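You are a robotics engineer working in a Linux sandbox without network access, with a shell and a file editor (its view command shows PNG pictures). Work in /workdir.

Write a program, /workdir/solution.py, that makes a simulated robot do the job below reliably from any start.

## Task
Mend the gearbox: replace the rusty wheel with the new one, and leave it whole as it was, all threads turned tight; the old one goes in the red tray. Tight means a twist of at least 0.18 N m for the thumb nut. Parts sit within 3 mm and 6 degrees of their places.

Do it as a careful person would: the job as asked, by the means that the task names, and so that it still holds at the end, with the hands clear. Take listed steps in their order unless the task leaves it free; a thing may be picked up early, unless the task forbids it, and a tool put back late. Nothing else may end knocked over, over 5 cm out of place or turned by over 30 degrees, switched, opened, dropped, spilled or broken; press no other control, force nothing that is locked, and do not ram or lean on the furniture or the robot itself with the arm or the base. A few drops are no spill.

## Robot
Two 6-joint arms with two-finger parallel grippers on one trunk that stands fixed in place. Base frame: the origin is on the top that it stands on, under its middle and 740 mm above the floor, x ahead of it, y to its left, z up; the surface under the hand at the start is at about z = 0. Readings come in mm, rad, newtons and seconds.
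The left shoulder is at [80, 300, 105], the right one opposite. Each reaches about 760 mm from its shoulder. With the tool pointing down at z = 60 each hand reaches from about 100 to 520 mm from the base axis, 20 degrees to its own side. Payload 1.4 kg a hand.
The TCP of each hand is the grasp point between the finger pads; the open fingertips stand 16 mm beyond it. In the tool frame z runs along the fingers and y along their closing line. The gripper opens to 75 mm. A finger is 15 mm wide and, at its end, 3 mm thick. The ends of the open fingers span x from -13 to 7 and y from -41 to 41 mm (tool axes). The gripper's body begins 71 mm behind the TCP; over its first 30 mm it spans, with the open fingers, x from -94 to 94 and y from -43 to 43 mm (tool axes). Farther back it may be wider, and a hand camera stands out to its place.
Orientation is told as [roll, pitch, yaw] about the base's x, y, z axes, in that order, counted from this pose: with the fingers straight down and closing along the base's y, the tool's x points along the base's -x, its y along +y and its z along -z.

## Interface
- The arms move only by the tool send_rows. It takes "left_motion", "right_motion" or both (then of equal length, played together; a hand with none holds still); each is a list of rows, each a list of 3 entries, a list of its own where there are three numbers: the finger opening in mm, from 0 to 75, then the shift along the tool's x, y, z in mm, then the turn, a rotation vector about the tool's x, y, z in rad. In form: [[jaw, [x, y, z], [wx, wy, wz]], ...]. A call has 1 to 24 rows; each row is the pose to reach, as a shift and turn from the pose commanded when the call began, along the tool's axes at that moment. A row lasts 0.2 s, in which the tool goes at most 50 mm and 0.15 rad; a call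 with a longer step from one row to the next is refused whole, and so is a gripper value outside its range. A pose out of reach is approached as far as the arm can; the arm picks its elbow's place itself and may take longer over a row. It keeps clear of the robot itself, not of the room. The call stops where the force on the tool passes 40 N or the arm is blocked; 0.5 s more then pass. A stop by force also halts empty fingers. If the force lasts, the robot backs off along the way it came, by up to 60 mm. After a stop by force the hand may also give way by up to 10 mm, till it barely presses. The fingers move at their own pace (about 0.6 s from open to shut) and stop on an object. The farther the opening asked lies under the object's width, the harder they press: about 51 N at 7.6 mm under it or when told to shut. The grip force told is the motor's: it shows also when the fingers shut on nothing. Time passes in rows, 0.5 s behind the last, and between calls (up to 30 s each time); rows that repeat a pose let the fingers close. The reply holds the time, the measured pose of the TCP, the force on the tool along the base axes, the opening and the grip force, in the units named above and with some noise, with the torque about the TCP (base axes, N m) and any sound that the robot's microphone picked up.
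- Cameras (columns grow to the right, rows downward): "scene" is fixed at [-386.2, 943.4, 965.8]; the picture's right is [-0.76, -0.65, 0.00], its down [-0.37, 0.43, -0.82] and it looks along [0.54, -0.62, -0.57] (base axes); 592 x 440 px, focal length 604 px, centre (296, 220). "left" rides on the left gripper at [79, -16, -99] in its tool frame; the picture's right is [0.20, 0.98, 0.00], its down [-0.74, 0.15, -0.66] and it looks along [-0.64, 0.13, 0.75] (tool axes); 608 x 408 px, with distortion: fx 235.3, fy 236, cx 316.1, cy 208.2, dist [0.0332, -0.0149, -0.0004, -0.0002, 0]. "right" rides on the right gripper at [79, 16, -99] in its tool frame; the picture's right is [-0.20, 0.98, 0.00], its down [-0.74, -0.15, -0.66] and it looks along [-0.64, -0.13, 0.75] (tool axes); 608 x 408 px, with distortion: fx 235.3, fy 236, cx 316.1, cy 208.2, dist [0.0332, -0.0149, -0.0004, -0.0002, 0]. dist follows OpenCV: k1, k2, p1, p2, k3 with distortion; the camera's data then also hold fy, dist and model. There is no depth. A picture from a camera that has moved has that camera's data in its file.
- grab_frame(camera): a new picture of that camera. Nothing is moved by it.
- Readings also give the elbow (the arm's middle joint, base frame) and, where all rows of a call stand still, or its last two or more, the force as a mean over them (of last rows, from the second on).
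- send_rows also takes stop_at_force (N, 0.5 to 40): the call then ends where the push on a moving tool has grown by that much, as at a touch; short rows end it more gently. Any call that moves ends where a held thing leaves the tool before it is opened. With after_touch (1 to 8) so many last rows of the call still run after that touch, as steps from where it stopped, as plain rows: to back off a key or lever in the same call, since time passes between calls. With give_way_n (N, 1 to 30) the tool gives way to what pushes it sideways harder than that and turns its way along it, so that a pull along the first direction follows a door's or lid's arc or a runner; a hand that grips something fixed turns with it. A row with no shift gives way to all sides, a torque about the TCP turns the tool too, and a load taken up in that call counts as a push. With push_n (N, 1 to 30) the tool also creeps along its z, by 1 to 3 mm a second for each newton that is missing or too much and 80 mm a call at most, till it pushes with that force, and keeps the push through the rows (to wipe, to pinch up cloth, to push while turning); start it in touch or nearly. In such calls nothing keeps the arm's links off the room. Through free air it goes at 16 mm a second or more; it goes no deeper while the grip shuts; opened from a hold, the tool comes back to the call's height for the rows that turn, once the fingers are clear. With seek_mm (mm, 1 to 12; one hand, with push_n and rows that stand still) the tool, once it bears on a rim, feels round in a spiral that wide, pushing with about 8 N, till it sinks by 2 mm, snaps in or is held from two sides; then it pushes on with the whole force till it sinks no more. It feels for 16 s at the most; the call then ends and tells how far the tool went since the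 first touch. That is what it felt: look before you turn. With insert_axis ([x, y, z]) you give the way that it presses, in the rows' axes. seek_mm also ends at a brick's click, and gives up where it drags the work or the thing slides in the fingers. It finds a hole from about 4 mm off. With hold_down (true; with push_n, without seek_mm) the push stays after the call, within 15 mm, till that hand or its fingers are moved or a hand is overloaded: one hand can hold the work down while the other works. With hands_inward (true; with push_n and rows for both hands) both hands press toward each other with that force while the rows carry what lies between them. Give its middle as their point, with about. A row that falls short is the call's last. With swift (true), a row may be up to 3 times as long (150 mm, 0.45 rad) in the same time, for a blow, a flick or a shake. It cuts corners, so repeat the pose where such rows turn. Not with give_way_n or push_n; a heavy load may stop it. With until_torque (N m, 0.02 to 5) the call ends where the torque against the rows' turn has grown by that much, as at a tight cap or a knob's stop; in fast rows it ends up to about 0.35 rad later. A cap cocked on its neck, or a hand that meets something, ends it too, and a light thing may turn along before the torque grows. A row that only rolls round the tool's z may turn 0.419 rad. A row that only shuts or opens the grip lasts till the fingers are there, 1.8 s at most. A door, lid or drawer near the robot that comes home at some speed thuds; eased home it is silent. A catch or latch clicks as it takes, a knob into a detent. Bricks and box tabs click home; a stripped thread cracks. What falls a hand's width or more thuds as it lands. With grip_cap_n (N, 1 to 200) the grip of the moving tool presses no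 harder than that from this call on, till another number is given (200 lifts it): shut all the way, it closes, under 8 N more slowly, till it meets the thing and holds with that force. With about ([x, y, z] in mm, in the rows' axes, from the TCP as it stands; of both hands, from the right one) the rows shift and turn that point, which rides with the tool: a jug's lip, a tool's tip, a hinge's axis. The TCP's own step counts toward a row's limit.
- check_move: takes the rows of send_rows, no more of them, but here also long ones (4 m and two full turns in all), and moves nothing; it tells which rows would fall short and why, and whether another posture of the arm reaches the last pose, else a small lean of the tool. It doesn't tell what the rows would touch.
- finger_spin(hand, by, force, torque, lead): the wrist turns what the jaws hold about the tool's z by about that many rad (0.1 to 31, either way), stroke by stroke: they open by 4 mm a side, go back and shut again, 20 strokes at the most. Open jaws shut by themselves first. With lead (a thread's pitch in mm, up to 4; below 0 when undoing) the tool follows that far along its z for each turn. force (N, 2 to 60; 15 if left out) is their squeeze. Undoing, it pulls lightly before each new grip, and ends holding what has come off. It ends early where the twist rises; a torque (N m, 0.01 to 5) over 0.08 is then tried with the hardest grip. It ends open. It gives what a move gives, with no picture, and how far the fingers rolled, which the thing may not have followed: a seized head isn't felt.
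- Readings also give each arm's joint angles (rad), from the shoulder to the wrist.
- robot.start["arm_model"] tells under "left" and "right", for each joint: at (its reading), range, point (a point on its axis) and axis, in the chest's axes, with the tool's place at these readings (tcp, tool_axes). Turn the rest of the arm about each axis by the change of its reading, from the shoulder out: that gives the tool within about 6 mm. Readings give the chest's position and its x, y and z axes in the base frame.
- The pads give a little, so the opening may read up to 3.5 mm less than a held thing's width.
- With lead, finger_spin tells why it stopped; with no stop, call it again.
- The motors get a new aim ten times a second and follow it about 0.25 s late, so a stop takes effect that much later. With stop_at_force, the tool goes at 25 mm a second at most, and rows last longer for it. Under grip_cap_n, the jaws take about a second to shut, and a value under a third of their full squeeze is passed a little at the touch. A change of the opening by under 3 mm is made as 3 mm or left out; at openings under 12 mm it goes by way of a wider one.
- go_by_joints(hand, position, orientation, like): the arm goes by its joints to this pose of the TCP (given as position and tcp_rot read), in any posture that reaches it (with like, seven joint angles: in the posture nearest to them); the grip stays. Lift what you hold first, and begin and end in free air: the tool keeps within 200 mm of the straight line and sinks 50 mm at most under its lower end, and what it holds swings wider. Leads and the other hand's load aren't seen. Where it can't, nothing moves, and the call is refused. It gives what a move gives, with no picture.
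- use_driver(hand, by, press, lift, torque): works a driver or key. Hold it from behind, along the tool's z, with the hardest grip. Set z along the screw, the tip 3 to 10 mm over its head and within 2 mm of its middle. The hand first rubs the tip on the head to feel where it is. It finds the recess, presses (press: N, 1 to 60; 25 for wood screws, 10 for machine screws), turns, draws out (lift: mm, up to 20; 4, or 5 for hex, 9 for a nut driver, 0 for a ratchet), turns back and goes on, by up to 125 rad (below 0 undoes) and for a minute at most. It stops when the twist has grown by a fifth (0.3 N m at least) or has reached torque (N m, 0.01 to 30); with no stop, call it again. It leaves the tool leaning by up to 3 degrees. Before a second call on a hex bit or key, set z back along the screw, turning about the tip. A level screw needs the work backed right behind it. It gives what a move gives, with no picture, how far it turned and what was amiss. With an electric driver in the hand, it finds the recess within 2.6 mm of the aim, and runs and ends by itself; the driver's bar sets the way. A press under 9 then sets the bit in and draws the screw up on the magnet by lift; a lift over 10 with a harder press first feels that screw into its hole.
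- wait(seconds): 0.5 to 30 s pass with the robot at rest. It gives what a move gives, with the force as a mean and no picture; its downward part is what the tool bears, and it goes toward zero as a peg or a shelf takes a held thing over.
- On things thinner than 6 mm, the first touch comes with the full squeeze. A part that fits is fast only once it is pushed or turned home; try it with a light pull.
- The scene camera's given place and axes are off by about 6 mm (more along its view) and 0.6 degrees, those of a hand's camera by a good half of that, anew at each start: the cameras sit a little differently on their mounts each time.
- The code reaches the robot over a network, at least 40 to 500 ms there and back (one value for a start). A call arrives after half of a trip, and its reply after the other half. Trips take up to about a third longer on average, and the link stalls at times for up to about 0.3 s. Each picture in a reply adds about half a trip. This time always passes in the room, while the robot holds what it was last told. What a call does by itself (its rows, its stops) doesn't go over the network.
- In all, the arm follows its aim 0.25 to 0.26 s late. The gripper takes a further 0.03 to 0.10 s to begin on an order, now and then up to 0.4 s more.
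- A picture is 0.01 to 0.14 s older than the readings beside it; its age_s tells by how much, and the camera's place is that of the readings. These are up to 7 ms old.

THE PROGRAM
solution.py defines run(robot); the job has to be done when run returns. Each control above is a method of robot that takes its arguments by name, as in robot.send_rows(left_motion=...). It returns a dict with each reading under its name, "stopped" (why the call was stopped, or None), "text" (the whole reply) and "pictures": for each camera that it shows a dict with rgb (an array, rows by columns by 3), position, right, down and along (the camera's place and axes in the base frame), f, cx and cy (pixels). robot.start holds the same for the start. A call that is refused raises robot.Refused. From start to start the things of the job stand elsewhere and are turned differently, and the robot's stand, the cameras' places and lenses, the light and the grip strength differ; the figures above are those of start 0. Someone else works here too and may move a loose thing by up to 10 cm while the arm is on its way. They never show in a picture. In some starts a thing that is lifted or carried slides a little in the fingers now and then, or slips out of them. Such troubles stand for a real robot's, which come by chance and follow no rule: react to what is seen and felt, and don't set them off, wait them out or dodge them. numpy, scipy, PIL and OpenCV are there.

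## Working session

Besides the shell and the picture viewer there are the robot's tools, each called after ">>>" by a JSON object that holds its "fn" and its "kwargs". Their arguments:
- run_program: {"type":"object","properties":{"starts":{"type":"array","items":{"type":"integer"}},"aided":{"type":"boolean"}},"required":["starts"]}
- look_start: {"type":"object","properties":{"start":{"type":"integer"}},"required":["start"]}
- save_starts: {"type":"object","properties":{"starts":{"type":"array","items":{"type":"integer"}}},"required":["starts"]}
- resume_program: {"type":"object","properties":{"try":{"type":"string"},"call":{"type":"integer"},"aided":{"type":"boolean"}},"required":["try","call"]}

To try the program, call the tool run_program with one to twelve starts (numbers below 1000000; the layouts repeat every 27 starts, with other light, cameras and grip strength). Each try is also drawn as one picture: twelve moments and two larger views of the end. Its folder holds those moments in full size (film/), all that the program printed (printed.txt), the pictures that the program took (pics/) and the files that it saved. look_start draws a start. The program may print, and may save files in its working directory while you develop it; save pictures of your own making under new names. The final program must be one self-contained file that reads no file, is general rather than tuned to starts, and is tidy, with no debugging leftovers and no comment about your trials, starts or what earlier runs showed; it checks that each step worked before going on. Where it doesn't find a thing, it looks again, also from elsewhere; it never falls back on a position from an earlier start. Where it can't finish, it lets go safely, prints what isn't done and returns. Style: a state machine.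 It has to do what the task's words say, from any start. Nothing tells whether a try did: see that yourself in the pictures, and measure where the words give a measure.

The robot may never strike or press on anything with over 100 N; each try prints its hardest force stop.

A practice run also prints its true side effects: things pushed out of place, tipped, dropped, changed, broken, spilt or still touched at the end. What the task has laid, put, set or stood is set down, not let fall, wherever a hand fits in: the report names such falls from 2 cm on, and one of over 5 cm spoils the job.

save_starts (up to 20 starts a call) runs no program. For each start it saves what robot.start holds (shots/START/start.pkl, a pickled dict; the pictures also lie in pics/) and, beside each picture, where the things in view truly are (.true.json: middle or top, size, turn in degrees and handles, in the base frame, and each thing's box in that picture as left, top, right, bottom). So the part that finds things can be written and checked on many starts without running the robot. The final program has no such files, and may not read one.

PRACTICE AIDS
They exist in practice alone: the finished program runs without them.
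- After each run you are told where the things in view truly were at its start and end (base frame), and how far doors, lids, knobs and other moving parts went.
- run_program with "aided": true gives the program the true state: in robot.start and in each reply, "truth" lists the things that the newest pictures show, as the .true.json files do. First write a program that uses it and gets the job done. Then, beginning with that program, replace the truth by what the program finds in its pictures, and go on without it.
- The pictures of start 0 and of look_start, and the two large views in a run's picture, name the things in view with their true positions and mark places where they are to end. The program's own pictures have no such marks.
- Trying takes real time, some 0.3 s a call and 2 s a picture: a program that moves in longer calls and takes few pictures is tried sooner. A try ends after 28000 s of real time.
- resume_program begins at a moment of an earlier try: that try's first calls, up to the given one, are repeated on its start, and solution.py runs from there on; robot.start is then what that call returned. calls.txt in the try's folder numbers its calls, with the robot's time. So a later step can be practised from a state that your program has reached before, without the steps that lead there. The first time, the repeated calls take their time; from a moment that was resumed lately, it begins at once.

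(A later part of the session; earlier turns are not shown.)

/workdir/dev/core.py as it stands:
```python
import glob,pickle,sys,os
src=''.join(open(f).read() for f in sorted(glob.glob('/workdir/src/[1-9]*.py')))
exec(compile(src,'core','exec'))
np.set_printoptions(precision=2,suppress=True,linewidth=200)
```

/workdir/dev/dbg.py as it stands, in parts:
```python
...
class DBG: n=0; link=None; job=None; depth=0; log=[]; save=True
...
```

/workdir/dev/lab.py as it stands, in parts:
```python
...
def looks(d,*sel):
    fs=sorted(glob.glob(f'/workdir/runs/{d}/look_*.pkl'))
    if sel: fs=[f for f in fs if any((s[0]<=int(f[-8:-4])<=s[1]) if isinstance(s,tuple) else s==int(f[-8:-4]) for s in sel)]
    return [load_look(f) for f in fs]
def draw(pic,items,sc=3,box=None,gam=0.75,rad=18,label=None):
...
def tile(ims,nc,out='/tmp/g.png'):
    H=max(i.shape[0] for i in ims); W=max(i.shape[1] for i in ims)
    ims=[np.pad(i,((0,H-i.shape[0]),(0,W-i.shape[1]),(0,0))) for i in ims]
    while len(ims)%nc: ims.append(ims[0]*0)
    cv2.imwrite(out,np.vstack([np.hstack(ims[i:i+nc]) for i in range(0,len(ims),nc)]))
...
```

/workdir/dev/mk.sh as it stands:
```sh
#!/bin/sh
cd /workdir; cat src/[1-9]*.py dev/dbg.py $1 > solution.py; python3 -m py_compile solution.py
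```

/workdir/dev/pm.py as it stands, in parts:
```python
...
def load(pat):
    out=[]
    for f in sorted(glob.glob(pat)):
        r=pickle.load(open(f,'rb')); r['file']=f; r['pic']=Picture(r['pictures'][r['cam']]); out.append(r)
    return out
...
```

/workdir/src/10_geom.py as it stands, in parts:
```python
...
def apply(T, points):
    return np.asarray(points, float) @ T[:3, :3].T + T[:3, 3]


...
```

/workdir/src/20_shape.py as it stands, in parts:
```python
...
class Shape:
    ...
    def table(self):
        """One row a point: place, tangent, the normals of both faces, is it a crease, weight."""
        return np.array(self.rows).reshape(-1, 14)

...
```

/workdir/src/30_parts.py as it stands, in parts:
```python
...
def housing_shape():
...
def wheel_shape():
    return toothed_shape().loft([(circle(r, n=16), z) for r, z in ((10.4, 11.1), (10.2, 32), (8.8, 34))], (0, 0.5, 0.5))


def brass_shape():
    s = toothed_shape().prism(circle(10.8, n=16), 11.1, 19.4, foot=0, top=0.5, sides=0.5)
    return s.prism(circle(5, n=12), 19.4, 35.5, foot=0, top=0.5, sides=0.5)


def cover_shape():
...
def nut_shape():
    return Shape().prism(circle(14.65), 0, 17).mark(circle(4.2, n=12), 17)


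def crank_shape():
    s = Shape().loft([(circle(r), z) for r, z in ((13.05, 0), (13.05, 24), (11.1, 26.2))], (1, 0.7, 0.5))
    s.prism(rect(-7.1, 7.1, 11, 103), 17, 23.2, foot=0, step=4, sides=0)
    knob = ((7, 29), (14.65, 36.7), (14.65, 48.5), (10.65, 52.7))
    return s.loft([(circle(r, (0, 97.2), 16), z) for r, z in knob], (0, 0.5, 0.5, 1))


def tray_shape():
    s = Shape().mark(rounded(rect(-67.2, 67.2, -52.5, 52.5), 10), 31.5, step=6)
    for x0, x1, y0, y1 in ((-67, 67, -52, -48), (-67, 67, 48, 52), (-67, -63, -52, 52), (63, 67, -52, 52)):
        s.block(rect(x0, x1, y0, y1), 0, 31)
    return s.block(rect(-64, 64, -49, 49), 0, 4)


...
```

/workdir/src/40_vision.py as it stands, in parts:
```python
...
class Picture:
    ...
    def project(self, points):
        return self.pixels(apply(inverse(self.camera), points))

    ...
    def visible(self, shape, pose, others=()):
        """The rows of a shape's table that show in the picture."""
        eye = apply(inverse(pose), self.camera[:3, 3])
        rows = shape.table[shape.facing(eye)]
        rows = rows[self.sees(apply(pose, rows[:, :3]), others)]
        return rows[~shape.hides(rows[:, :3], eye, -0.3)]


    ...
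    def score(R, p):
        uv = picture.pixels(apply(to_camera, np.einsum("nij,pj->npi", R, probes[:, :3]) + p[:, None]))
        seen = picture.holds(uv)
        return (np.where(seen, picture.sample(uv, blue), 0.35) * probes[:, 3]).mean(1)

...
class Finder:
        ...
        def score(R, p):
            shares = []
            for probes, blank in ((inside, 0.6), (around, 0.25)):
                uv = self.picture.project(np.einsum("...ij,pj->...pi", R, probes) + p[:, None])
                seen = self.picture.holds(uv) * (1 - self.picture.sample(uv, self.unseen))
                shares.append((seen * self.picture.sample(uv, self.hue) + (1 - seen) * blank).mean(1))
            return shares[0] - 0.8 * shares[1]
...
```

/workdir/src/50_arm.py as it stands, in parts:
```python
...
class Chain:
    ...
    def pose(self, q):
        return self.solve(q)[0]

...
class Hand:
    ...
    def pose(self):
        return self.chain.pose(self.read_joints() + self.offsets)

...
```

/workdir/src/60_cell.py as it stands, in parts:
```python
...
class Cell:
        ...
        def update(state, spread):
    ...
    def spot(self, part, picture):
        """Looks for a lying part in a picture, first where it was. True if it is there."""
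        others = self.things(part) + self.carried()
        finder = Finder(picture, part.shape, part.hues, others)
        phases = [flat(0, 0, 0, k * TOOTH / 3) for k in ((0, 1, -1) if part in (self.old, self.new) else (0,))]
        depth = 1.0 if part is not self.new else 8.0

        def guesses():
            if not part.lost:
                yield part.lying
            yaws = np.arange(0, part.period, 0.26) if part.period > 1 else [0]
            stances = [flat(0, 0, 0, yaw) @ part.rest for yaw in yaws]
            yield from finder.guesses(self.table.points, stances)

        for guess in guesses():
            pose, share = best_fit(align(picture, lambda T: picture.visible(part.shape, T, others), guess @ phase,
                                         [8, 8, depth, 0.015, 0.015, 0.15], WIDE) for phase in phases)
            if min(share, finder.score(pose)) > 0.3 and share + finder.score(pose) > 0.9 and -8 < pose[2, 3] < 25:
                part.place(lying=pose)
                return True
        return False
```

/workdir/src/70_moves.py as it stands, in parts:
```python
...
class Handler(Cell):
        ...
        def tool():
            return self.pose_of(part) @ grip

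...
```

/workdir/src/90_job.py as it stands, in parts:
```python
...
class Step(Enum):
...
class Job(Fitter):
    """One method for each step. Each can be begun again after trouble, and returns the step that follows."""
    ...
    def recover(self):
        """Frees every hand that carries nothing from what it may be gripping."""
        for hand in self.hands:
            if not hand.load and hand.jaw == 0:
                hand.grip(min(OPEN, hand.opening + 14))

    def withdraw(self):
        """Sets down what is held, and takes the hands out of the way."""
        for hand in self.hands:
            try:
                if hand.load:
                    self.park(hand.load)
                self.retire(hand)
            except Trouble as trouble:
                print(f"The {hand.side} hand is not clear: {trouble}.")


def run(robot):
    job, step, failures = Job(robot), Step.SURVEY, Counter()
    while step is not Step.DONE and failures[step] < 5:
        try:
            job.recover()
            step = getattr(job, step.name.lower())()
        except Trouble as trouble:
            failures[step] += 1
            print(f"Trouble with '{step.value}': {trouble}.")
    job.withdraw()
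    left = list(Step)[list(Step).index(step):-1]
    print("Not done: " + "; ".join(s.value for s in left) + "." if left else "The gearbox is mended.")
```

```bash
cd /workdir && python3 - <<'E'
s=open('src/60_cell.py').read()
s=s.replace('''            if min(share, finder.score(pose)) > 0.3 and share + finder.score(pose) > 0.9 and -8 < pose[2, 3] < 25:''','''            if share > (0.3 if guess is part.lying else 0.38) and finder.score(pose) > 0.35 and -8 < pose[2, 3] < 25:''')
open('src/60_cell.py','w').write(s)
s=open('src/90_job.py').read()
s=s.replace('''def run(robot):
    job, step, failures = Job(robot), Step.SURVEY, Counter()
    while step is not Step.DONE and failures[step] < 5:
        try:
            job.recover()
            step = getattr(job, step.name.lower())()
        except Trouble as trouble:
            failures[step] += 1
            print(f"Trouble with '{step.value}': {trouble}.")
    job.withdraw()
    left = list(Step)[list(Step).index(step):-1]
    print("Not done: " + "; ".join(s.value for s in left) + "." if left else "The gearbox is mended.")
''','''def run(robot):
    Job(robot).work(Step.SURVEY)
''').replace('''                print(f"The {hand.side} hand is not clear: {trouble}.")
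''','''                print(f"The {hand.side} hand is not clear: {trouble}.")

    def work(self, step):
        failures = Counter()
        while step is not Step.DONE and failures[step] < 5:
            try:
                self.recover()
                step = getattr(self, step.name.lower())()
            except Trouble as trouble:
                failures[step] += 1
                print(f"Trouble with '{step.value}': {trouble}.")
        self.withdraw()
        left = list(Step)[list(Step).index(step):-1]
        print("Not done: " + "; ".join(s.value for s in left) + "." if left else "The gearbox is mended.")
''')
open('src/90_job.py','w').write(s)
E
cat >> dev/dbg.py <<'E'
PLAIN=(np.ndarray,float,int,bool,str,type(None),np.floating,np.bool_)
def plain(o): return {k:v for k,v in o.__dict__.items() if isinstance(v,PLAIN)}
def save_state(j,step):
    pickle.dump(dict(step=step,n=DBG.n,start=DBG.start,job=plain(j),table=plain(j.table),hands=[plain(h) for h in j.hands],parts=[({k:getattr(p,k) for k in KEEP if hasattr(p,k)},p.hand and p.hand.side) for p in j.parts],tight=[n in j.tight for n in j.nuts]),open(f'state_{DBG.n:04d}.pkl','wb'))
KEEP='mounted lying lost held gripped'.split()
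def hook(name):
    f=getattr(Job,name)
    def w(self):
        save_state(self,name.upper()); return f(self)
    setattr(Job,name,w)
for st in list(Step)[:-1]: hook(st.name.lower())
RESUME=None
def run(robot):
    if RESUME:
        S=pickle.load(open(RESUME,'rb')); now=dict(robot.start)
        class Shim:
            start={**S['start'],**now}; Refused=robot.Refused
            def __getattr__(self,k): return getattr(robot,k)
        Shim.start['arm_model']=S['start']['arm_model']
        j=Job(Shim()); DBG.n=S['n']; DBG.start=S['start']; j.__dict__.update(S['job']); j.table.__dict__.update(S['table'])
        for h,d in zip(j.hands,S['hands']): h.__dict__.update(d)
        for p,(d,side) in zip(j.parts,S['parts']):
            p.__dict__.update(d); p.hand=next((h for h in j.hands if h.side==side),None)
            if p.hand: p.hand.load=p
        j.tight={n for n,t in zip(j.nuts,S['tight']) if t}; step=Step[S['step']]
    else:
        DBG.start={k:v for k,v in robot.start.items() if k!='pictures'}; j=Job(robot); step=Step.SURVEY
    DBG.job=j; DBG.link=j.link
    try: j.work(step)
    except Exception: traceback.print_exc(file=sys.stdout)
    print('\n'*2+'END',j.link.last['time'])
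E
dev/mk.sh
```

```text
(no output)
```

>>> {"fn": "run_program", "kwargs": {"starts": [0,3], "aided": true}}

```text
start 0: the program ran to its end; ended at 420 s after 235 calls; force stops 0; side effects: oh cover is still touched; picture: runs/016_start0/film.png
truly, at the start (base frame, mm): gearbox housing middle [251.0, -32.0, 29.0], turned -91.0 degrees; new wheel middle [442.0, 218.0, 17.0], turned 31.0 degrees; gear cover middle [205.0, -31.0, 53.0], turned -91.0 degrees; thumb nut middle [215.0, 43.0, 55.0], turned -91.0 degrees; thumb nut middle [212.0, -105.0, 55.0], turned -91.0 degrees; crank middle [263.0, -54.0, 76.0], turned -76.0 degrees; rusty wheel middle [214.0, -10.0, 45.0], turned -91.0 degrees; scrap top [333.0, -290.0, 4.0], turned -62.0 degrees; red tray middle [333.0, -290.0, 16.0], turned -62.0 degrees; green parts tray middle [340.0, 260.0, 6.0], turned -90.0 degrees; opener leaflet middle [599.0, 339.0, 133.0], turned -91.0 degrees; yellow t-shirt middle [568.0, -33.0, 38.0], its own corners (two of the hem, then the upper outer ends) [[653.0, -44.0, 2.0], [563.0, -60.0, 2.0], [550.0, 67.0, 1.0], [625.0, -108.0, 2.0]], the middle of its top edge [479.0, 27.0, 1.0], 17% lying open
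truly, at the end (base frame, mm): gearbox housing middle [251.0, -32.0, 29.0], turned -91.0 degrees; brass gear middle [213.0, -53.0, 46.0], turned -76.0 degrees; new wheel middle [442.0, 218.0, 17.0], turned 31.0 degrees; gear cover middle [133.0, -582.0, 52.0], turned -179.0 degrees; thumb nut middle [211.0, 176.0, 9.0], turned 122.0 degrees; thumb nut middle [190.0, -510.0, 9.0], turned 32.0 degrees; crank middle [309.0, -528.0, 19.0], turned -135.0 degrees; rusty wheel middle [214.0, -10.0, 45.0], turned -91.0 degrees; scrap top [333.0, -290.0, 4.0], turned -62.0 degrees; green parts tray middle [340.0, 260.0, 6.0], turned -90.0 degrees; red tray middle [333.0, -290.0, 16.0], turned -62.0 degrees; opener leaflet middle [599.0, 339.0, 133.0], turned -91.0 degrees
nd_rows: the right forearm leant on something, up to 47 N | hardest press of base, trunk or arm so far: 47 N | stops so far: 6 | stopped in row 3 (right hand): the arm was blocked (forearm on something outside); the commanded pose is now the measured one
[225 408s]   !! send_rows: the right forearm leant on something, up to 8 N | hardest press of base, trunk or arm so far: 47 N | stops so far: 6
Trouble with 'take off the cover': the cover finds nothing to stand on.
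[225 408s] > withdraw
[225 408s]  > park cover
[225 408s]   < parking_spot cover right = <135.0,-620.0,0.0 y180.0 t0.0> 
[226 409s]   !! send_rows: the right forearm leant on something, up to 7 N | hardest press of base, trunk or arm so far: 47 N | stops so far: 6
[227 410s]   !! go_by_joints: hardest press of base, trunk or arm so far: 47 N | stops so far: 6
[228 411s]   !! send_rows: the right forearm leant on something, up to 33 N | hardest press of base, trunk or arm so far: 47 N | stops so far: 6
[228 411s]   < travel right <156.8,-593.7,76.0 y-90.2 t0.3> = None r p=[ 148.4 -543.5   93.2] hd=-1.55 tilt=0.15 lead=[  7.7 -50.4 -17.3] F=[-1.8, 19.1, -2.5] Mz=-0.02 jaw=16.8
[229 411s]   < fit_held cover . = 0.70 grip at [-0.42 -0.48 -0.47] axis [0. 0.] yaw -89.8
[230 413s]   !! send_rows: the right forearm leant on something, up to 39 N | hardest press of base, trunk or arm so far: 47 N | stops so far: 6
[231 415s]   !! send_rows: the right forearm leant on something, up to 42 N | hardest press of base, trunk or arm so far: 47 N | stops so far: 6
[232 416s]   !! send_rows: the right forearm leant on something, up to 44 N | hardest press of base, trunk or arm so far: 47 N | stops so far: 6
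[233 418s]   !! send_rows: the right forearm leant on something, up to 46 N | hardest press of base, trunk or arm so far: 47 N | stops so far: 6
[234 419s]   !! send_rows: the right forearm leant on something, up to 47 N | hardest press of base, trunk or arm so far: 47 N | stops so far: 7 | stopped in row 3 (right hand): the arm was blocked (forearm on something outside); the commanded pose is now the measured one
[235 420s]   !! send_rows: the right forearm leant on something, up to 13 N | hardest press of base, trunk or arm so far: 47 N | stops so far: 7
The right hand is not clear: the cover finds nothing to stand on.
Not done: take off the cover; put the rusty wheel in the red tray; put in the new wheel; put the cover back; turn the thumb nuts on tight; put the crank back; look the work over.


END 419.9

start 3: the program ran to its end; ended at 947 s after 580 calls; force stops 0; side effects: none; picture: runs/016_start3/film.png
truly, at the start (base frame, mm): gearbox housing middle [199.0, 5.0, 29.0], turned -93.0 degrees; new wheel middle [231.0, 279.0, 17.0], turned 75.0 degrees; gear cover middle [154.0, 7.0, 53.0], turned -93.0 degrees; thumb nut middle [165.0, 80.0, 55.0], turned -93.0 degrees; thumb nut middle [159.0, -68.0, 55.0], turned -93.0 degrees; crank middle [211.0, -18.0, 76.0], turned -78.0 degrees; rusty wheel middle [163.0, 28.0, 45.0], turned -93.0 degrees; scrap top [386.0, -212.0, 4.0], turned -95.0 degrees; green parts tray middle [366.0, 285.0, 6.0], turned -95.0 degrees; red tray middle [386.0, -212.0, 16.0], turned -95.0 degrees; opener leaflet middle [593.0, 373.0, 133.0], turned -84.0 degrees; yellow t-shirt middle [568.0, -33.0, 38.0], its own corners (two of the hem, then the upper outer ends) [[653.0, -44.0, 2.0], [563.0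, -60.0, 2.0], [550.0, 67.0, 1.0], [625.0, -108.0, 2.0]], the middle of its top edge [479.0, 27.0, 1.0], 17% lying open
truly, at the end (base frame, mm): gearbox housing middle [200.0, 5.0, 29.0], turned -93.0 degrees; brass gear middle [161.0, -15.0, 46.0], turned -78.0 degrees; new wheel middle [163.0, 28.0, 45.0], turned 58.0 degrees; gear cover middle [154.0, 7.0, 53.0], turned -93.0 degrees; thumb nut middle [165.0, 80.0, 55.0], turned 85.0 degrees; thumb nut middle [159.0, -68.0, 55.0], turned -75.0 degrees; crank middle [212.0, -19.0, 75.0], turned -78.0 degrees; rusty wheel middle [399.0, -229.0, 21.0], turned -117.0 degrees; scrap top [386.0, -212.0, 4.0], turned -95.0 degrees; green parts tray middle [366.0, 285.0, 6.0], turned -95.0 degrees; red tray middle [386.0, -212.0, 16.0], turned -95.0 degrees; opener leaflet middle [599.0, 371.0, 133.0], turned -83.0 degrees
e <312.3,97.5,2.9 y-106.6 t10.6>
[530 897s]   < spot crank . = True <312.8,97.1,3.0 y-106.5 t10.6>
[534 900s]   < spot crank . = True <312.7,97.0,3.1 y-106.7 t10.6>
[534 900s]   < close_in left crank <0.0,0.0,20.5 y75.7 t0.0> = True l p=[316.4  96.2  23.1] hd=-0.54 tilt=0.18 lead=[-0.8 -1.5 -1.7] F=[-0.8, 1.2, 1.0] Mz=0.0 jaw=39.8
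[535 901s]   < squeeze left crank = None l p=[315.8  95.3  23.1] hd=-0.54 tilt=0.18 lead=[-0.1 -0.5 -1.7] F=[0.5, 1.2, 0.9] Mz=-0.01 jaw=24.8
[536 901s]   < fit_held crank . = 0.57 grip at [-0.14  0.42 -0.24] axis [-0.  0.] yaw -76.3
[538 904s]   < draw_up crank 15.12 = True l p=[314.9  96.2  36. ] hd=-0.54 tilt=0.20 lead=[ 0.5 -1.2  5. ] F=[0.5, 0.3, -2.4] Mz=-0.01 jaw=24.8 under=16.1
[538 904s]  > insert crank <21.2,0.0,49.0 y0.1 t0.0> 49.00
[539 908s]   < travel left <156.5,-23.5,96.3 y-19.4 t0.2> = None l p=[157.  -23.5  95.4] hd=-0.34 tilt=0.00 lead=[-0.4 -0.   0.8] F=[2.6, -4.1, 1.5] Mz=-0.07 jaw=24.8
[540 908s]   < fit_held crank . = 0.68 grip at [-0.09  0.44 -0.15] axis [-0.  0.] yaw -75.9
[540 908s]   < find_box . = (<159.0,-2.5,-0.1 y-95.9 t0.4>, 0.62) 
[550 916s]   < fit_held crank . = 0.67 grip at [-0.23  0.46 -0.14] axis [-0.  0.] yaw -75.9
[550 916s]   < find_box . = (<159.9,-1.7,0.1 y-95.6 t0.1>, 0.63) 
[559 922s]   < fit_held crank . = 0.69 grip at [-0.24  0.5  -0.11] axis [-0.  0.] yaw -75.9
[559 922s]   < find_box . = (<159.1,-1.8,0.1 y-95.9 t0.1>, 0.62) 
[562 924s]   < fit_held crank . = 0.70 grip at [-0.26  0.49 -0.08] axis [-0.  0.] yaw -75.9
[562 924s]   < find_box . = (<158.5,-2.2,0.1 y-95.8 t0.1>, 0.63) 
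[565 926s]   < fit_held crank . = 0.69 grip at [-0.25  0.48 -0.14] axis [-0.  0.] yaw -75.8
[565 926s]   < find_box . = (<158.3,-1.9,-0.1 y-95.9 t0.0>, 0.63) 
[565 926s]   < line_up crank <21.2,0.0,49.0 y0.1 t0.0> 66.00 = None l p=[156.6 -23.2  86.3] hd=-0.35 tilt=0.00 lead=[-0.  -1.5  3.7] F=[0.5, -0.8, -0.3] Mz=0.01 jaw=24.8 under=66.0
[573 936s]   < sink crank 49.00 20 = True l p=[156.1 -23.5  69.7] hd=-0.35 tilt=0.03 lead=[  0.5  -1.1 -19.2] F=[2.3, -2.9, 12.0] Mz=0.02 jaw=24.8 under=49.4
[579 942s]  < find_box . = (<158.9,-1.5,-0.1 y-95.8 t0.2>, 0.57) 
[579 942s]  < fit_mounted crank . . . = (<21.4,0.2,48.6 y-0.4 t0.5>, 0.44) 
[579 942s]  < sits crank . = True 
[579 942s] > inspect
[579 942s] > withdraw
[580 947s]  < travel left <255.0,385.0,150.0 y22.9 t5.7> = None l p=[255.  384.9 149.2] hd=0.40 tilt=0.10 lead=[ 0.  -0.   0.7] F=[-0.2, -1.4, -0.9] Mz=0.05 jaw=39.8
The gearbox is mended.


END 947.4
```

View /workdir/runs/016_start0/film.png

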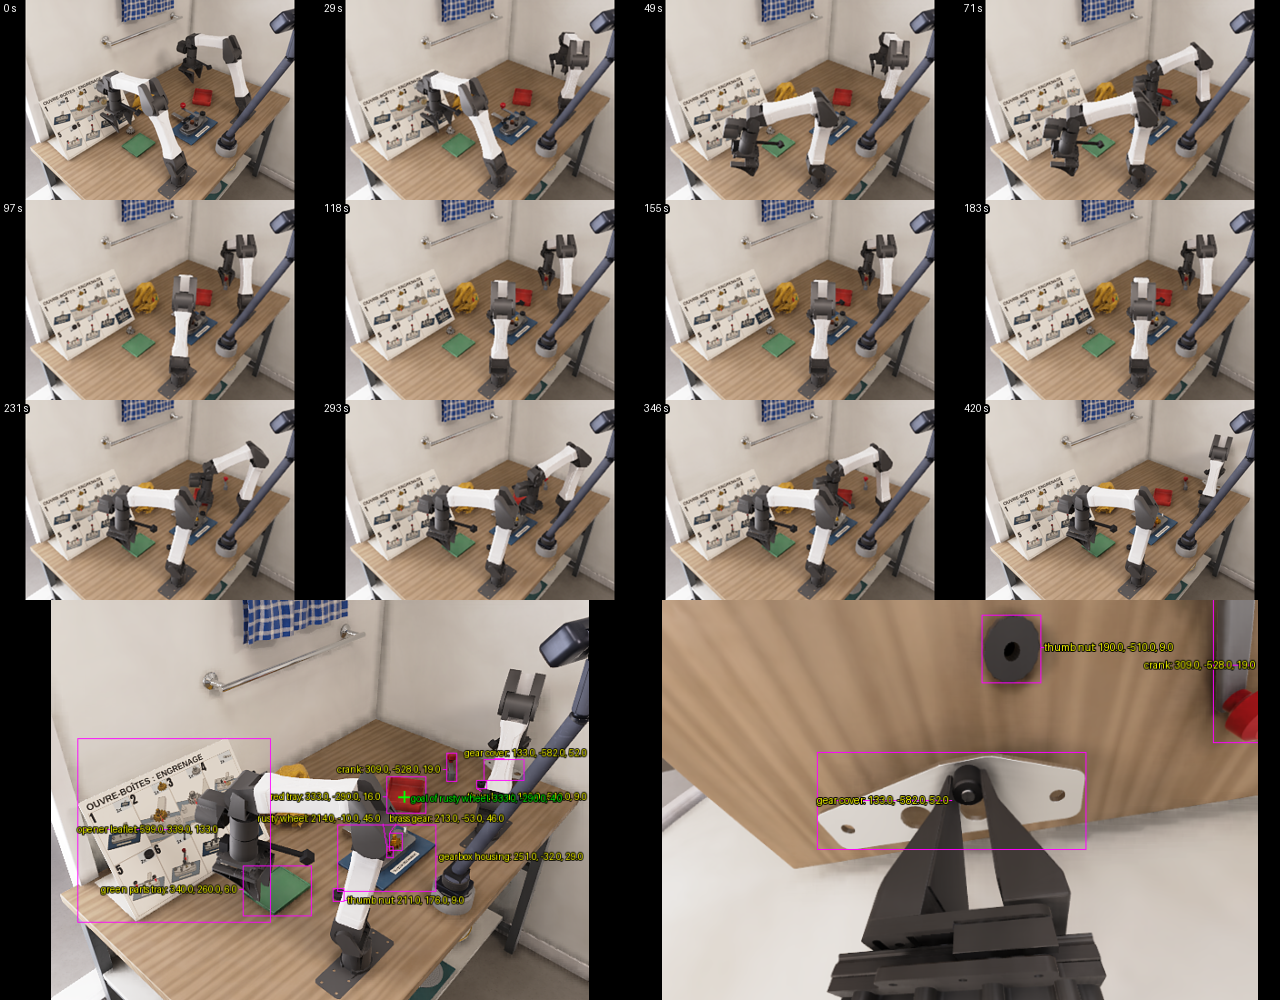

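```bash
cd /workdir && grep -vE "twirl|regrip|squeeze|find_box|fit_held" runs/016_start3/printed.txt | cut -c1-200 | sed -E 's/F=\[[^]]*\] //' | grep -vE "< (travel|close_in|draw_up)" | head -120
```

```text
[0 0s] > survey
[1 0s]  < find_camera = True 
[13 36s]  < spot red tray . = True <361.4,-219.8,0.3 y85.2 t1.6>
[13 36s]  < spot new wheel . = False None
[15 39s]  < spot new wheel . = False None
[17 43s]  < spot new wheel . = False None
[18 43s]  < find_camera = True 
[24 56s]  < spot new wheel . = True <539.8,249.5,-4.1 y-6.3 t0.1>
[28 63s] > crank_off
[28 63s]  > pick crank
[28 63s]   < choose_grip crank None (0.00, 0.19, -0.19, 0.38, 0.55) = (left, <0.0,0.0,20.5 y75.7 t0.0>) 
[41 80s]   !! send_rows: heard: pop
[42 81s]  > park crank
[42 81s]   < parking_spot crank left = <315.0,100.0,2.4 y-105.0 t10.7> 
[52 94s]   < spot crank . = True <314.5,99.9,2.4 y-105.9 t10.8>
[52 94s]   < set_down crank <315.0,100.0,2.4 y-105.0 t10.7> = True 
[52 94s] > nuts_off
[52 94s]  > unscrew thumb nut
[52 94s]   < choose_grip thumb nut None (0.00) = (left, <0.0,0.0,19.5 y60.0 t0.0>) 
[104 191s]  > park thumb nut
[104 191s]   < parking_spot thumb nut left = <330.0,400.0,0.0 y-75.0 t0.0> 
[114 205s]   < spot thumb nut . = True <330.0,400.2,-0.0 y-79.6 t0.2>
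[114 205s]   < set_down thumb nut <330.0,400.0,0.0 y-75.0 t0.0> = True 
[114 205s]  > unscrew thumb nut
[114 205s]   < choose_grip thumb nut None (0.00) = (right, <0.0,0.0,19.5 y120.0 t0.0>) 
[169 345s]  > park thumb nut
[169 345s]   < parking_spot thumb nut right = <330.0,-80.0,0.0 y105.0 t0.0> 
[180 361s]   < spot thumb nut . = True <328.7,-79.3,-0.2 y106.6 t0.1>
[180 361s]   < set_down thumb nut <330.0,-80.0,0.0 y105.0 t0.0> = True 
[180 361s] > cover_off
[180 361s]  > pick cover
[180 361s]   < choose_grip cover None (0.00, 0.19, -0.19, 0.38, 0.55) = (left, <-21.3,-25.9,24.5 y90.0 t0.0>) 
[205 390s]  > park cover
[205 390s]   < parking_spot cover left = <225.0,460.0,0.0 y-75.0 t0.0> 
[216 408s]   < spot cover . = True <225.0,460.9,-0.6 y-74.9 t0.3>
[216 408s]   < set_down cover <225.0,460.0,0.0 y-75.0 t0.0> = True 
[216 408s] > old_wheel_out
[216 408s]  > pick rusty wheel .
[216 408s]   < choose_grip rusty wheel . (0.00, 0.19, -0.19, 0.38, 0.55) = (right, <0.0,0.0,34.0 y135.0 t0.0>) 
[234 430s]  < spot red tray . = True <380.1,-253.6,-0.0 y172.1 t0.5>
[236 433s]  < spot red tray . = True <380.6,-251.6,0.3 y171.9 t0.9>
[244 442s]  < spot rusty wheel . = True <380.1,-253.3,2.4 y-120.3 t0.2>
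[244 442s]  < set_down rusty wheel <380.1,-253.6,4.0 y-120.0 t0.0> = True 
[244 442s] > new_wheel_in
[244 442s]  > pick new wheel .
[244 442s]   < choose_grip new wheel . (0.00, 0.19, -0.19, 0.38, 0.55) = (left, <0.0,0.0,34.0 y105.0 t0.0>) 
[247 451s]   < spot new wheel . = True <241.5,265.4,-0.0 y-17.7 t0.3>
[247 451s]   < choose_grip new wheel . (0.00, 0.19, -0.19, 0.38, 0.55) = (left, <0.0,0.0,34.0 y0.0 t0.0>) 
[250 458s]   < spot new wheel . = True <241.5,266.7,-1.0 y-18.0 t0.2>
[252 460s]   < spot new wheel . = True <241.5,266.6,-0.8 y-18.1 t0.2>
[255 462s]   < spot new wheel . = True <242.0,266.5,-1.1 y-17.5 t0.4>
[261 470s]  < fit_mounted brass wheel . . . = (<21.3,0.0,28.0 y14.7 t0.0>, 0.53) 
[261 470s]  < brass_turn left = -0.00 
[261 470s]  > insert new wheel <-21.2,0.0,28.0 y60.3 t0.0> 28.00
[268 477s]   < line_up new wheel <-21.2,0.0,28.0 y60.3 t0.0> 45.50 = None l p=[161.2  19.3  78. ] hd=-0.62 tilt=0.00 lead=[-1.  -1.8  2.7] Mz=-0.02 jaw=20.3 under=44.7
[273 483s]   < sink new wheel 28.00 6.00 = True l p=[161.2  18.2  61.1] hd=-0.62 tilt=0.00 lead=[-1.2 -0.5 -5.3] Mz=-0.01 jaw=20.3 under=27.8
[277 487s]  < fit_mounted new wheel . . . = (<-21.4,-0.1,28.7 y60.7 t0.1>, 0.66) 
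[277 487s]  < sits new wheel . = True 
[278 487s]  < fit_mounted brass wheel . . . = (<21.3,0.0,28.0 y15.1 t0.0>, 0.49) 
[278 487s]  < brass_turn left = 0.00 
[278 487s] > cover_on
[278 487s]  > pick cover .
[278 487s]   < choose_grip cover . (0.00, 0.19, -0.19, 0.38, 0.55) = (left, <-21.3,-25.9,24.5 y90.0 t0.0>) 
[281 494s]   < spot cover . = True <224.7,462.5,-0.7 y-74.8 t0.6>
[283 496s]   < spot cover . = True <225.0,462.6,-0.7 y-74.8 t0.6>
[286 498s]   < spot cover . = True <225.1,462.2,-0.9 y-74.8 t0.6>
[290 503s]  > insert cover <0.0,0.0,42.0 y0.0 t0.0> 42.00
[301 518s]   < line_up cover <0.0,0.0,42.0 y0.0 t0.0> 62.50 = None l p=[135.4  21.8  87.5] hd=-0.10 tilt=0.00 lead=[ 0.  -2.9  2.2] Mz=0.02 jaw=16.8 under=63.2
[308 526s]   < sink cover 42.00 6.00 = True l p=[135.6  20.5  66.5] hd=-0.10 tilt=0.01 lead=[-0.1 -1.6 -6.6] Mz=-0.03 jaw=16.9 under=42.6
[312 530s]  < fit_mounted cover . . . = (<0.1,0.1,42.1 y-0.3 t0.5>, 0.72) 
[312 530s]  < sits cover . = True 
[312 530s] > nuts_on
[312 530s]  > pick thumb nut .
[312 530s]   < choose_grip thumb nut . (0.00, 0.19, -0.19, 0.38, 0.55) = (left, <0.0,0.0,19.5 y90.0 t0.0>) 
[315 537s]   < spot thumb nut . = True <330.8,400.1,0.1 y-75.5 t0.3>
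[317 538s]   < spot thumb nut . = True <330.7,399.7,-0.2 y-74.3 t0.8>
[320 540s]   < spot thumb nut . = True <330.8,399.7,-0.2 y-73.4 t0.8>
[324 545s]  > insert thumb nut <-74.0,0.0,46.2 y-30.0 t0.0> 54.20
[339 560s]   < line_up thumb nut <-74.0,0.0,46.2 y-30.0 t0.0> 60.50 = None l p=[166.4  71.8  78.7] hd=-0.64 tilt=0.00 lead=[ 1.2 -2.   3.2] Mz=0.0 jaw=28.6 under=60.3
[343 569s]   < wiggle 2.40 0.06 = True l p=[165.9  71.3  72.9] hd=-0.65 tilt=0.01 lead=[ 1.6 -1.5 -3.7] Mz=0.03 jaw=28.6
[344 570s]   < sink thumb nut 54.20 6.00 = True l p=[165.8  71.3  72.7] hd=-0.65 tilt=0.01 lead=[ 1.6 -1.4 -6.1] Mz=-0.04 jaw=28.6 under=54.2
[344 570s]  > screw_down left thumb nut
[381 651s]   !! send_rows: stopped in row 8 (left hand): the torque grew by the amount asked; the commanded pose is now the measured one
[384 655s]   < tighten left thumb nut -0.85 = (-1.03, True) l p=[166.6  69.5  66.4] hd=-0.93 tilt=0.02 lead=[0.8 0.5 0.2] Mz=0.47 jaw=27.8
[387 658s]  < fit_mounted thumb nut . . . = (<-73.8,-0.0,45.7 y-30.1 t0.2>, 0.64) 
[387 658s]  < sits thumb nut . = True 
[387 658s]  > pick thumb nut .
[387 658s]   < choose_grip thumb nut . (0.00, 0.19, -0.19, 0.38, 0.55) = (right, <0.0,0.0,19.5 y-60.0 t0.0>) 
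[392 668s]   < spot thumb nut . = True <328.0,-76.8,-0.3 y108.4 t0.5>
[395 671s]   < spot thumb nut . = True <327.2,-77.0,-0.4 y112.3 t0.7>
[405 679s]   < spot thumb nut . = True <327.5,-77.7,-0.3 y114.3 t0.5>
[408 680s]   < spot thumb nut . = True <327.9,-77.5,-0.2 y114.8 t0.5>
[411 684s]  > insert thumb nut <74.0,0.0,46.2 y180.0 t0.0> 54.20
[448 714s]   < line_up thumb nut <74.0,0.0,46.2 y180.0 t0.0> 60.50 = None r p=[151.5 -75.9  79.9] hd=0.41 tilt=0.00 lead=[-0.4  0.1  2.1] Mz=0.03 jaw=28.2 under=59.1
[451 718s]   < sink thumb nut 54.20 6.00 = True r p=[150.4 -76.4  75. ] hd=0.41 tilt=0.01 lead=[ 0.7  0.9 -5.8] Mz=-0.01 jaw=28.1 under=54.1
[451 718s]  > screw_down right thumb nut
[452 721s]   !! send_rows: stopped in row 7 (right hand): the torque grew by the amount asked; the commanded pose is now the measured one
[467 740s]   < tighten right thumb nut 1.08 = (0.36, False) r p=[149.1 -75.7  73.1] hd=0.40 tilt=0.06 lead=[ 0.1 -0.3 -0.8] Mz=0.1 jaw=28.7
[468 741s]   !! send_rows: stopped in row 3 (right hand): the torque grew by the amount asked; the commanded pose is now the measured one
[480 756s]   < tighten right thumb nut 0.32 = (-0.40, False) r p=[149.9 -75.   73. ] hd=-0.37 tilt=0.08 lead=[-0.9 -1.3 -2.1] Mz=0.07 jaw=28.2
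[516 876s]   !! send_rows: stopped in row 13 (right hand): the torque grew by the amount asked; the commanded pose is now the measured one
[520 881s]   < tighten right thumb nut 1.11 = (0.87, True) r p=[151.8 -75.8  65.9] hd=0.98 tilt=0.02 lead=[-1.4  0.8 -0.6] Mz=0.47 jaw=28.0
[523 884s]  < fit_mounted thumb nut . . . = (<74.2,0.1,46.5 y-179.9 t0.1>, 0.53) 
[523 884s]  < sits thumb nut . = True 
[523 884s] > crank_on
[523 884s]  > pick crank .
[523 884s]   < choose_grip crank . (0.00, 0.19, -0.19, 0.38, 0.55) = (left, <0.0,0.0,20.5 y75.7 t0.0>) 
[528 895s]   < spot crank . = True <312.3,97.5,2.9 y-106.6 t10.6>
[530 897s]   < spot crank . = True <312.8,97.1,3.0 y-106.5 t10.6>
[534 900s]   < spot crank . = True <312.7,97.0,3.1 y-106.7 t10.6>
[538 904s]  > insert crank <21.2,0.0,49.0 y0.1 t0.0> 49.00
[565 926s]   < line_up crank <21.2,0.0,49.0 y0.1 t0.0> 66.00 = None l p=[156.6 -23.2  86.3] hd=-0.35 tilt=0.00 lead=[-0.  -1.5  3.7] Mz=0.01 jaw=24.8 under=66.0
[573 936s]   < sink crank 49.00 20 = True l p=[156.1 -23.5  69.7] hd=-0.35 tilt=0.03 lead=[  0.5  -1.1 -19.2] Mz=0.02 jaw=24.8 under=49.4
[579 942s]  < fit_mounted crank . . . = (<21.4,0.2,48.6 y-0.4 t0.5>, 0.44) 
[579 942s]  < sits crank . = True 
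[579 942s] > inspect
[579 942s] > withdraw
The gearbox is mended.
```

```bash
cd /workdir && sed -n 1,32p runs/016_start3/printed.txt | cut -c1-170 | sed -E 's/F=\[[^]]*\] //'; awk -F'[[ ]' '$2>=451 && $2<=520' runs/016_start3/printed.txt | grep -v squeeze | cut -c1-220 | sed -E 's/< twirl \[[^]]*\]/tw/; s/thumb nut//' | head -40; cat > dev/ov.py <<'E'
# overlay: out dir scale ncols numbers
exec(open('/workdir/dev/lab.py').read())
SH={'crank':crank_shape(),'thumb nut':nut_shape(),'cover':cover_shape(),'rusty wheel':wheel_shape(),'new wheel':wheel_shape(),'brass wheel':brass_shape(),'red tray':tray_shape()}; HS=housing_shape()
def items(p):
    E=p.D['extra']; out=[]
    if E['box'] is not None: out.append((HS,E['box'],(0,255,0)))
    for q in E['parts']:
        if q['hand']==p.D['side']: out.append((SH[q['name']],p.tool@q['held'],(0,255,255)))
        elif q['mounted'] is not None and E['box'] is not None: out.append((SH[q['name']],E['box']@q['mounted'],(0,255,0)))
        elif q['lying'] is not None: out.append((SH[q['name']],q['lying'],(0,0,255) if q['lost'] else (255,255,0)))
    return out
def overlay(p,sc,box=(0,0,608,300),rad=12):
    I=items(p); L=[]
    for i,(s,T,c) in enumerate(I):
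        r=p.visible(s,T,[(a,b) for k,(a,b,_) in enumerate(I) if k!=i]); L.append((p.project(apply(T,r[:,:3])),c))
    return draw(p,L,sc,np.array(box),rad=rad,gam=0.85,label=f"{p.n}{p.D['side'][0]} {p.D['where'][-2]}")
if __name__=='__main__' and len(sys.argv)>3:
    sel=[tuple(map(int,a.split('-'))) if '-' in a else int(a) for a in sys.argv[4:]]
    tile([overlay(p,float(sys.argv[2]),rad=0 if float(sys.argv[2])<1 else 10) for p in looks(sys.argv[1],*sel)],int(sys.argv[3]))
E
python3 dev/ov.py 016_start3 0.85 3 1-28 234-236
```

```text
[0 0s] > survey
[1 0s]  < find_camera = True 
[2 5s]  < travel right <219.5,-38.3,160.0 y59.0 t17.2> 75.00 = None r p=[219.3 -40.3 159.1] hd=1.02 tilt=0.30 lead=[0.3 2.  1. ] Mz=-0.03 jaw=75.0
[3 5s]  < find_box . = (<109.3,150.8,5.2 y-169.4 t2.9>, 0.14) 
[4 10s]  < travel right <244.7,-43.1,160.0 y93.4 t17.2> 75.00 = None r p=[244.5 -43.4 160.5] hd=1.63 tilt=0.30 lead=[ 0.2  0.3 -0.5] Mz=-0.06 jaw=75.0
[5 10s]  < find_box . = (<249.2,21.8,-2.6 y-167.6 t1.6>, 0.12) 
[6 18s]  < travel right <201.5,-20.0,160.0 y24.7 t17.2> 75.00 = None r p=[202.  -20.6 159.4] hd=0.43 tilt=0.30 lead=[-0.5  0.6  0.6] Mz=0.03 jaw=75.0
[7 18s]  < find_box . = (<264.6,32.9,15.8 y85.0 t5.3>, 0.20) 
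[8 25s]  < travel right <158.6,-147.8,160.0 y57.7 t17.2> 75.00 = None r p=[ 159.5 -146.3  160.3] hd=1.00 tilt=0.31 lead=[-0.9 -1.5 -0.3] Mz=-0.05 jaw=75
[9 25s]  < find_box . = (<160.9,41.0,26.0 y-93.9 t6.1>, 0.66) 
[10 31s]  < travel right <142.7,-31.4,160.0 y73.3 t17.2> 75.00 = None r p=[144.1 -34.1 160.2] hd=1.28 tilt=0.30 lead=[-1.6  2.6 -0. ] Mz=0.02 jaw=75.0
[11 31s]  < find_box . = (<147.0,13.5,-1.1 y-93.9 t0.5>, 0.64) 
[12 36s]  < travel right <311.2,-210.6,140.0 y20.1 t17.2> 75.00 = None r p=[ 309.4 -210.3  139.7] hd=0.36 tilt=0.29 lead=[ 1.7 -0.4  0.4] Mz=0.05 jaw=
[13 36s]  < spot red tray . = True <361.4,-219.8,0.3 y85.2 t1.6>
[13 36s]  < spot new wheel . = False None
[14 39s]  < travel right <317.8,-368.1,140.0 y-14.3 t17.2> 75.00 = None r p=[ 317.5 -365.9  139.6] hd=-0.24 tilt=0.30 lead=[ 0.4 -2.3  0.5] Mz=0.03 ja
[15 39s]  < spot new wheel . = False None
[16 43s]  < travel right <224.1,-510.3,140.0 y-51.6 t17.2> 75.00 = None r p=[ 225.2 -508.5  139.6] hd=-0.89 tilt=0.30 lead=[-1.2 -2.   0.4] Mz=0.03 ja
[17 43s]  < spot new wheel . = False None
[18 43s]  < find_camera = True 
[19 49s]  < travel left <136.0,45.5,160.0 y-74.3 t17.2> 75.00 = None l p=[135.   48.9 158.6] hd=-1.29 tilt=0.30 lead=[ 1.  -3.4  1.3] Mz=-0.01 jaw=75.
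[20 49s]  < find_box . = (<177.5,25.1,-4.5 y-91.2 t3.1>, 0.64) 
[21 52s]  < travel left <149.3,41.3,160.0 y-71.9 t17.2> 75.00 = None l p=[147.6  41.1 158.6] hd=-1.26 tilt=0.30 lead=[1.6 0.3 1.6] Mz=0.02 jaw=75.0
[22 52s]  < find_box . = (<159.6,0.9,-0.1 y-94.4 t0.2>, 0.64) 
[23 56s]  < travel left <314.2,211.9,140.0 y-20.1 t17.2> 75.00 = None l p=[312.5 212.  140.5] hd=-0.35 tilt=0.30 lead=[ 1.9  0.1 -0.5] Mz=0.04 jaw=75.
[24 56s]  < spot new wheel . = True <539.8,249.5,-4.1 y-6.3 t0.1>
[25 60s]  < travel left <319.5,370.8,140.0 y14.3 t17.2> 75.00 = None l p=[317.4 369.9 139. ] hd=0.25 tilt=0.29 lead=[2.  0.9 0.9] Mz=0.02 jaw=75.0
[27 63s]  < travel left <223.7,513.4,140.0 y51.6 t17.2> 75.00 = None l p=[223.9 511.9 139.8] hd=0.90 tilt=0.30 lead=[-0.3  1.4  0.3] Mz=0.01 jaw=75.0
[28 63s] > crank_off
[28 63s]  > pick crank
[28 63s]   < choose_grip crank None (0.00, 0.19, -0.19, 0.38, 0.55) = (left, <0.0,0.0,20.5 y75.7 t0.0>) 
[30 70s]   < travel left <156.5,-20.1,114.5 y-19.0 t0.0> 40 = None l p=[156.7 -19.3 114.3] hd=-0.33 tilt=0.00 lead=[-0.1 -1.   0.2] Mz=-0.01 jaw=40.0
[451 718s]   < sink  54.20 6.00 = True r p=[150.4 -76.4  75. ] hd=0.41 tilt=0.01 lead=[ 0.7  0.9 -5.8] F=[0.8, 1.4, 4.5] Mz=-0.01 jaw=28.1 under=54.1
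[451 718s]  > screw_down right 
[452 721s]   !! send_rows: stopped in row 7 (right hand): the torque grew by the amount asked; the commanded pose is now the measured one
[452 721s]   tw 0.41 -0.92 -0.26 = False r p=[149.9 -74.9  74.9] hd=-0.66 tilt=0.00 lead=[0. 0. 0.] F=[-1.1, -1.5, -0.5] Mz=-0.02 jaw=28.1
[454 724s]   tw -0.66 1.08 = True r p=[151.7 -77.2  73.3] hd=1.09 tilt=0.00 lead=[-0.7  1.3  0.2] F=[0.0, 0.6, -0.2] Mz=-0.05 jaw=41.0
[455 726s]   < regrip right  -0.66 1.08 = None r p=[150.2 -76.7  73.3] hd=1.09 tilt=0.00 lead=[0.9 1.  0.2] F=[-0.6, -1.4, 0.0] Mz=-0.05 jaw=28.6
[467 740s]   < tighten right  1.08 = (0.36, False) r p=[149.1 -75.7  73.1] hd=0.40 tilt=0.06 lead=[ 0.1 -0.3 -0.8] F=[2.3, -0.8, -0.1] Mz=0.1 jaw=28.7
[468 741s]   !! send_rows: stopped in row 3 (right hand): the torque grew by the amount asked; the commanded pose is now the measured one
[468 741s]   tw 0.36 -0.92 -0.25 = False r p=[150.  -76.1  73.3] hd=0.32 tilt=0.01 lead=[0. 0. 0.] F=[-1.9, -0.4, -0.1] Mz=-0.12 jaw=28.4
[480 756s]   < tighten right  0.32 = (-0.40, False) r p=[149.9 -75.   73. ] hd=-0.37 tilt=0.08 lead=[-0.9 -1.3 -2.1] F=[2.2, 0.5, 1.6] Mz=0.07 jaw=28.2
[482 762s]   tw -0.40 3.28 = True r p=[151.1 -74.5  73.9] hd=-2.99 tilt=0.01 lead=[ 0.5 -1.1 -0.6] F=[0.0, 3.1, 0.7] Mz=0.0 jaw=41.2
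[483 763s]   < regrip right  -0.40 3.28 = None r p=[151.6 -75.3  73.8] hd=-2.99 tilt=0.01 lead=[-0.3 -0.3 -0.4] F=[-0.7, 1.5, 0.6] Mz=0.0 jaw=28.2
[484 769s]   tw 3.28 -0.92 -0.84 = True r p=[152.3 -76.4  72.3] hd=-0.89 tilt=0.01 lead=[-1.2  0.5 -0.7] F=[-0.7, 2.5, 0.7] Mz=0.08 jaw=28.1
[486 775s]   tw -0.89 3.28 = True r p=[150.9 -73.9  72.6] hd=-2.98 tilt=0.01 lead=[ 0.6 -1.7 -0.2] F=[0.3, 3.6, 1.5] Mz=-0.03 jaw=41.0
[487 776s]   < regrip right  -0.89 3.28 = None r p=[151.4 -75.5  72.8] hd=-2.98 tilt=0.01 lead=[-0.1 -0.2 -0.3] F=[-0.8, 2.3, 0.4] Mz=-0.05 jaw=28.1
[488 783s]   tw 3.28 -0.92 -0.84 = True r p=[152.4 -76.3  71.3] hd=-0.88 tilt=0.01 lead=[-1.2  0.5 -0.3] F=[0.3, 0.7, 1.5] Mz=0.07 jaw=28.0
[490 790s]   tw -0.88 3.28 = True r p=[152.4 -74.3  71.4] hd=-2.99 tilt=0.00 lead=[-1.1 -1.5  0.1] F=[-2.0, 3.4, 1.6] Mz=-0.06 jaw=41.0
[491 791s]   < regrip right  -0.88 3.28 = None r p=[151.9 -75.1  71.6] hd=-2.99 tilt=0.01 lead=[-0.7 -0.6 -0.1] F=[0.4, 2.0, 1.2] Mz=0.0 jaw=28.0
[492 797s]   tw 3.28 -0.92 -0.84 = True r p=[151.2 -75.8  70.1] hd=-0.89 tilt=0.01 lead=[-0.  -0.1 -0.1] F=[-0.3, -0.1, 0.0] Mz=0.06 jaw=28.0
[494 803s]   tw -0.89 3.28 = True r p=[151.9 -74.1  71.1] hd=-2.99 tilt=0.00 lead=[-0.5 -1.7 -0.4] F=[-0.7, 4.2, 1.2] Mz=-0.07 jaw=41.0
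[495 804s]   < regrip right  -0.89 3.28 = None r p=[152.  -75.2  71.2] hd=-2.98 tilt=0.01 lead=[-0.7 -0.5 -0.5] F=[-1.3, 0.9, 0.4] Mz=-0.03 jaw=28.0
[496 811s]   tw 3.28 -0.92 -0.84 = True r p=[152.  -76.4  69.6] hd=-0.89 tilt=0.00 lead=[-0.9  0.5 -0.7] F=[1.1, 3.1, 2.2] Mz=0.06 jaw=28.0
[498 817s]   tw -0.89 3.28 = True r p=[151.5 -74.6  70. ] hd=-2.98 tilt=0.00 lead=[-0.2 -1.1 -0. ] F=[-1.0, 3.5, 1.7] Mz=-0.04 jaw=41.0
[499 818s]   < regrip right  -0.89 3.28 = None r p=[151.1 -75.6  69.6] hd=-2.98 tilt=0.01 lead=[ 0.2 -0.3  0.4] F=[0.1, 0.4, 0.0] Mz=-0.04 jaw=28.2
[500 825s]   tw 3.28 -0.92 -0.84 = True r p=[152.8 -76.9  67.9] hd=-0.89 tilt=0.01 lead=[-1.7  1.1  0.4] F=[-0.4, 2.4, 0.9] Mz=0.03 jaw=28.1
[502 831s]   tw -0.89 3.28 = True r p=[151.2 -74.6  69.3] hd=-2.99 tilt=0.00 lead=[ 0.2 -1.2 -0.3] F=[-1.2, -1.4, -0.9] Mz=-0.06 jaw=41.0
[503 833s]   < regrip right  -0.89 3.28 = None r p=[151.3 -75.5  69.1] hd=-2.99 tilt=0.00 lead=[-0.1 -0.3 -0.1] F=[-0.3, 1.2, 0.8] Mz=0.02 jaw=28.0
[504 839s]   tw 3.28 -0.92 -0.84 = True r p=[151.4 -76.3  68. ] hd=-0.89 tilt=0.01 lead=[-0.3  0.5 -0.5] F=[-0.2, -1.5, -0.1] Mz=0.06 jaw=27.8
[506 845s]   tw -0.89 3.28 = True r p=[151.1 -74.9  68. ] hd=-2.99 tilt=0.01 lead=[ 0.3 -0.9  0.3] F=[0.3, 3.2, 0.9] Mz=-0.05 jaw=40.9
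[507 846s]   < regrip right  -0.89 3.28 = None r p=[151.4 -75.6  67.9] hd=-2.99 tilt=0.01 lead=[-0.1 -0.1  0.5] F=[-0.3, 1.9, 1.1] Mz=-0.09 jaw=28.1
[508 852s]   tw 3.28 -0.92 -0.84 = True r p=[152.3 -76.5  66.4] hd=-0.89 tilt=0.01 lead=[-1.3  0.6  0.3] F=[1.2, 3.9, 0.9] Mz=0.02 jaw=28.1
[510 858s]   tw -0.89 3.28 = True r p=[151.6 -75.2  67.1] hd=-2.98 tilt=0.00 lead=[-0.3 -0.5  0.3] F=[-1.0, 3.8, 1.6] Mz=-0.06 jaw=41.0
[511 859s]   < regrip right  -0.89 3.28 = None r p=[151.3 -75.4  67. ] hd=-2.98 tilt=0.01 lead=[-0.1 -0.2  0.4] F=[-0.6, 1.2, -0.5] Mz=-0.06 jaw=28.1
[512 866s]   tw 3.28 -0.92 -0.84 = True r p=[150.9 -76.   65.4] hd=-0.89 tilt=0.01 lead=[0.3 0.  0.3] F=[1.5, 1.9, 0.2] Mz=0.07 jaw=28.1
[514 872s]   tw -0.89 3.28 = True r p=[151.6 -74.1  67.1] hd=-2.99 tilt=0.00 lead=[-0.4 -1.8 -0.6] F=[-1.4, 2.7, -0.7] Mz=-0.08 jaw=41.0
[515 873s]   < regrip right  -0.89 3.28 = None r p=[152.  -75.3  67. ] hd=-2.98 tilt=0.01 lead=[-0.7 -0.5 -0.4] F=[-0.1, -0.3, 0.5] Mz=0.01 jaw=28.0
[516 876s]   !! send_rows: stopped in row 13 (right hand): the torque grew by the amount asked; the commanded pose is now the measured one
[516 876s]   tw 3.28 -0.92 -0.80 = False r p=[151.  -74.8  65.7] hd=1.11 tilt=0.01 lead=[0. 0. 0.] F=[-1.4, 1.2, 0.9] Mz=-0.3 jaw=28.0
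[520 881s]   < tighten right  1.11 = (0.87, True) r p=[151.8 -75.8  65.9] hd=0.98 tilt=0.02 lead=[-1.4  0.8 -0.6] F=[1.9, 0.3, -0.8] Mz=0.47 jaw=28.0
```

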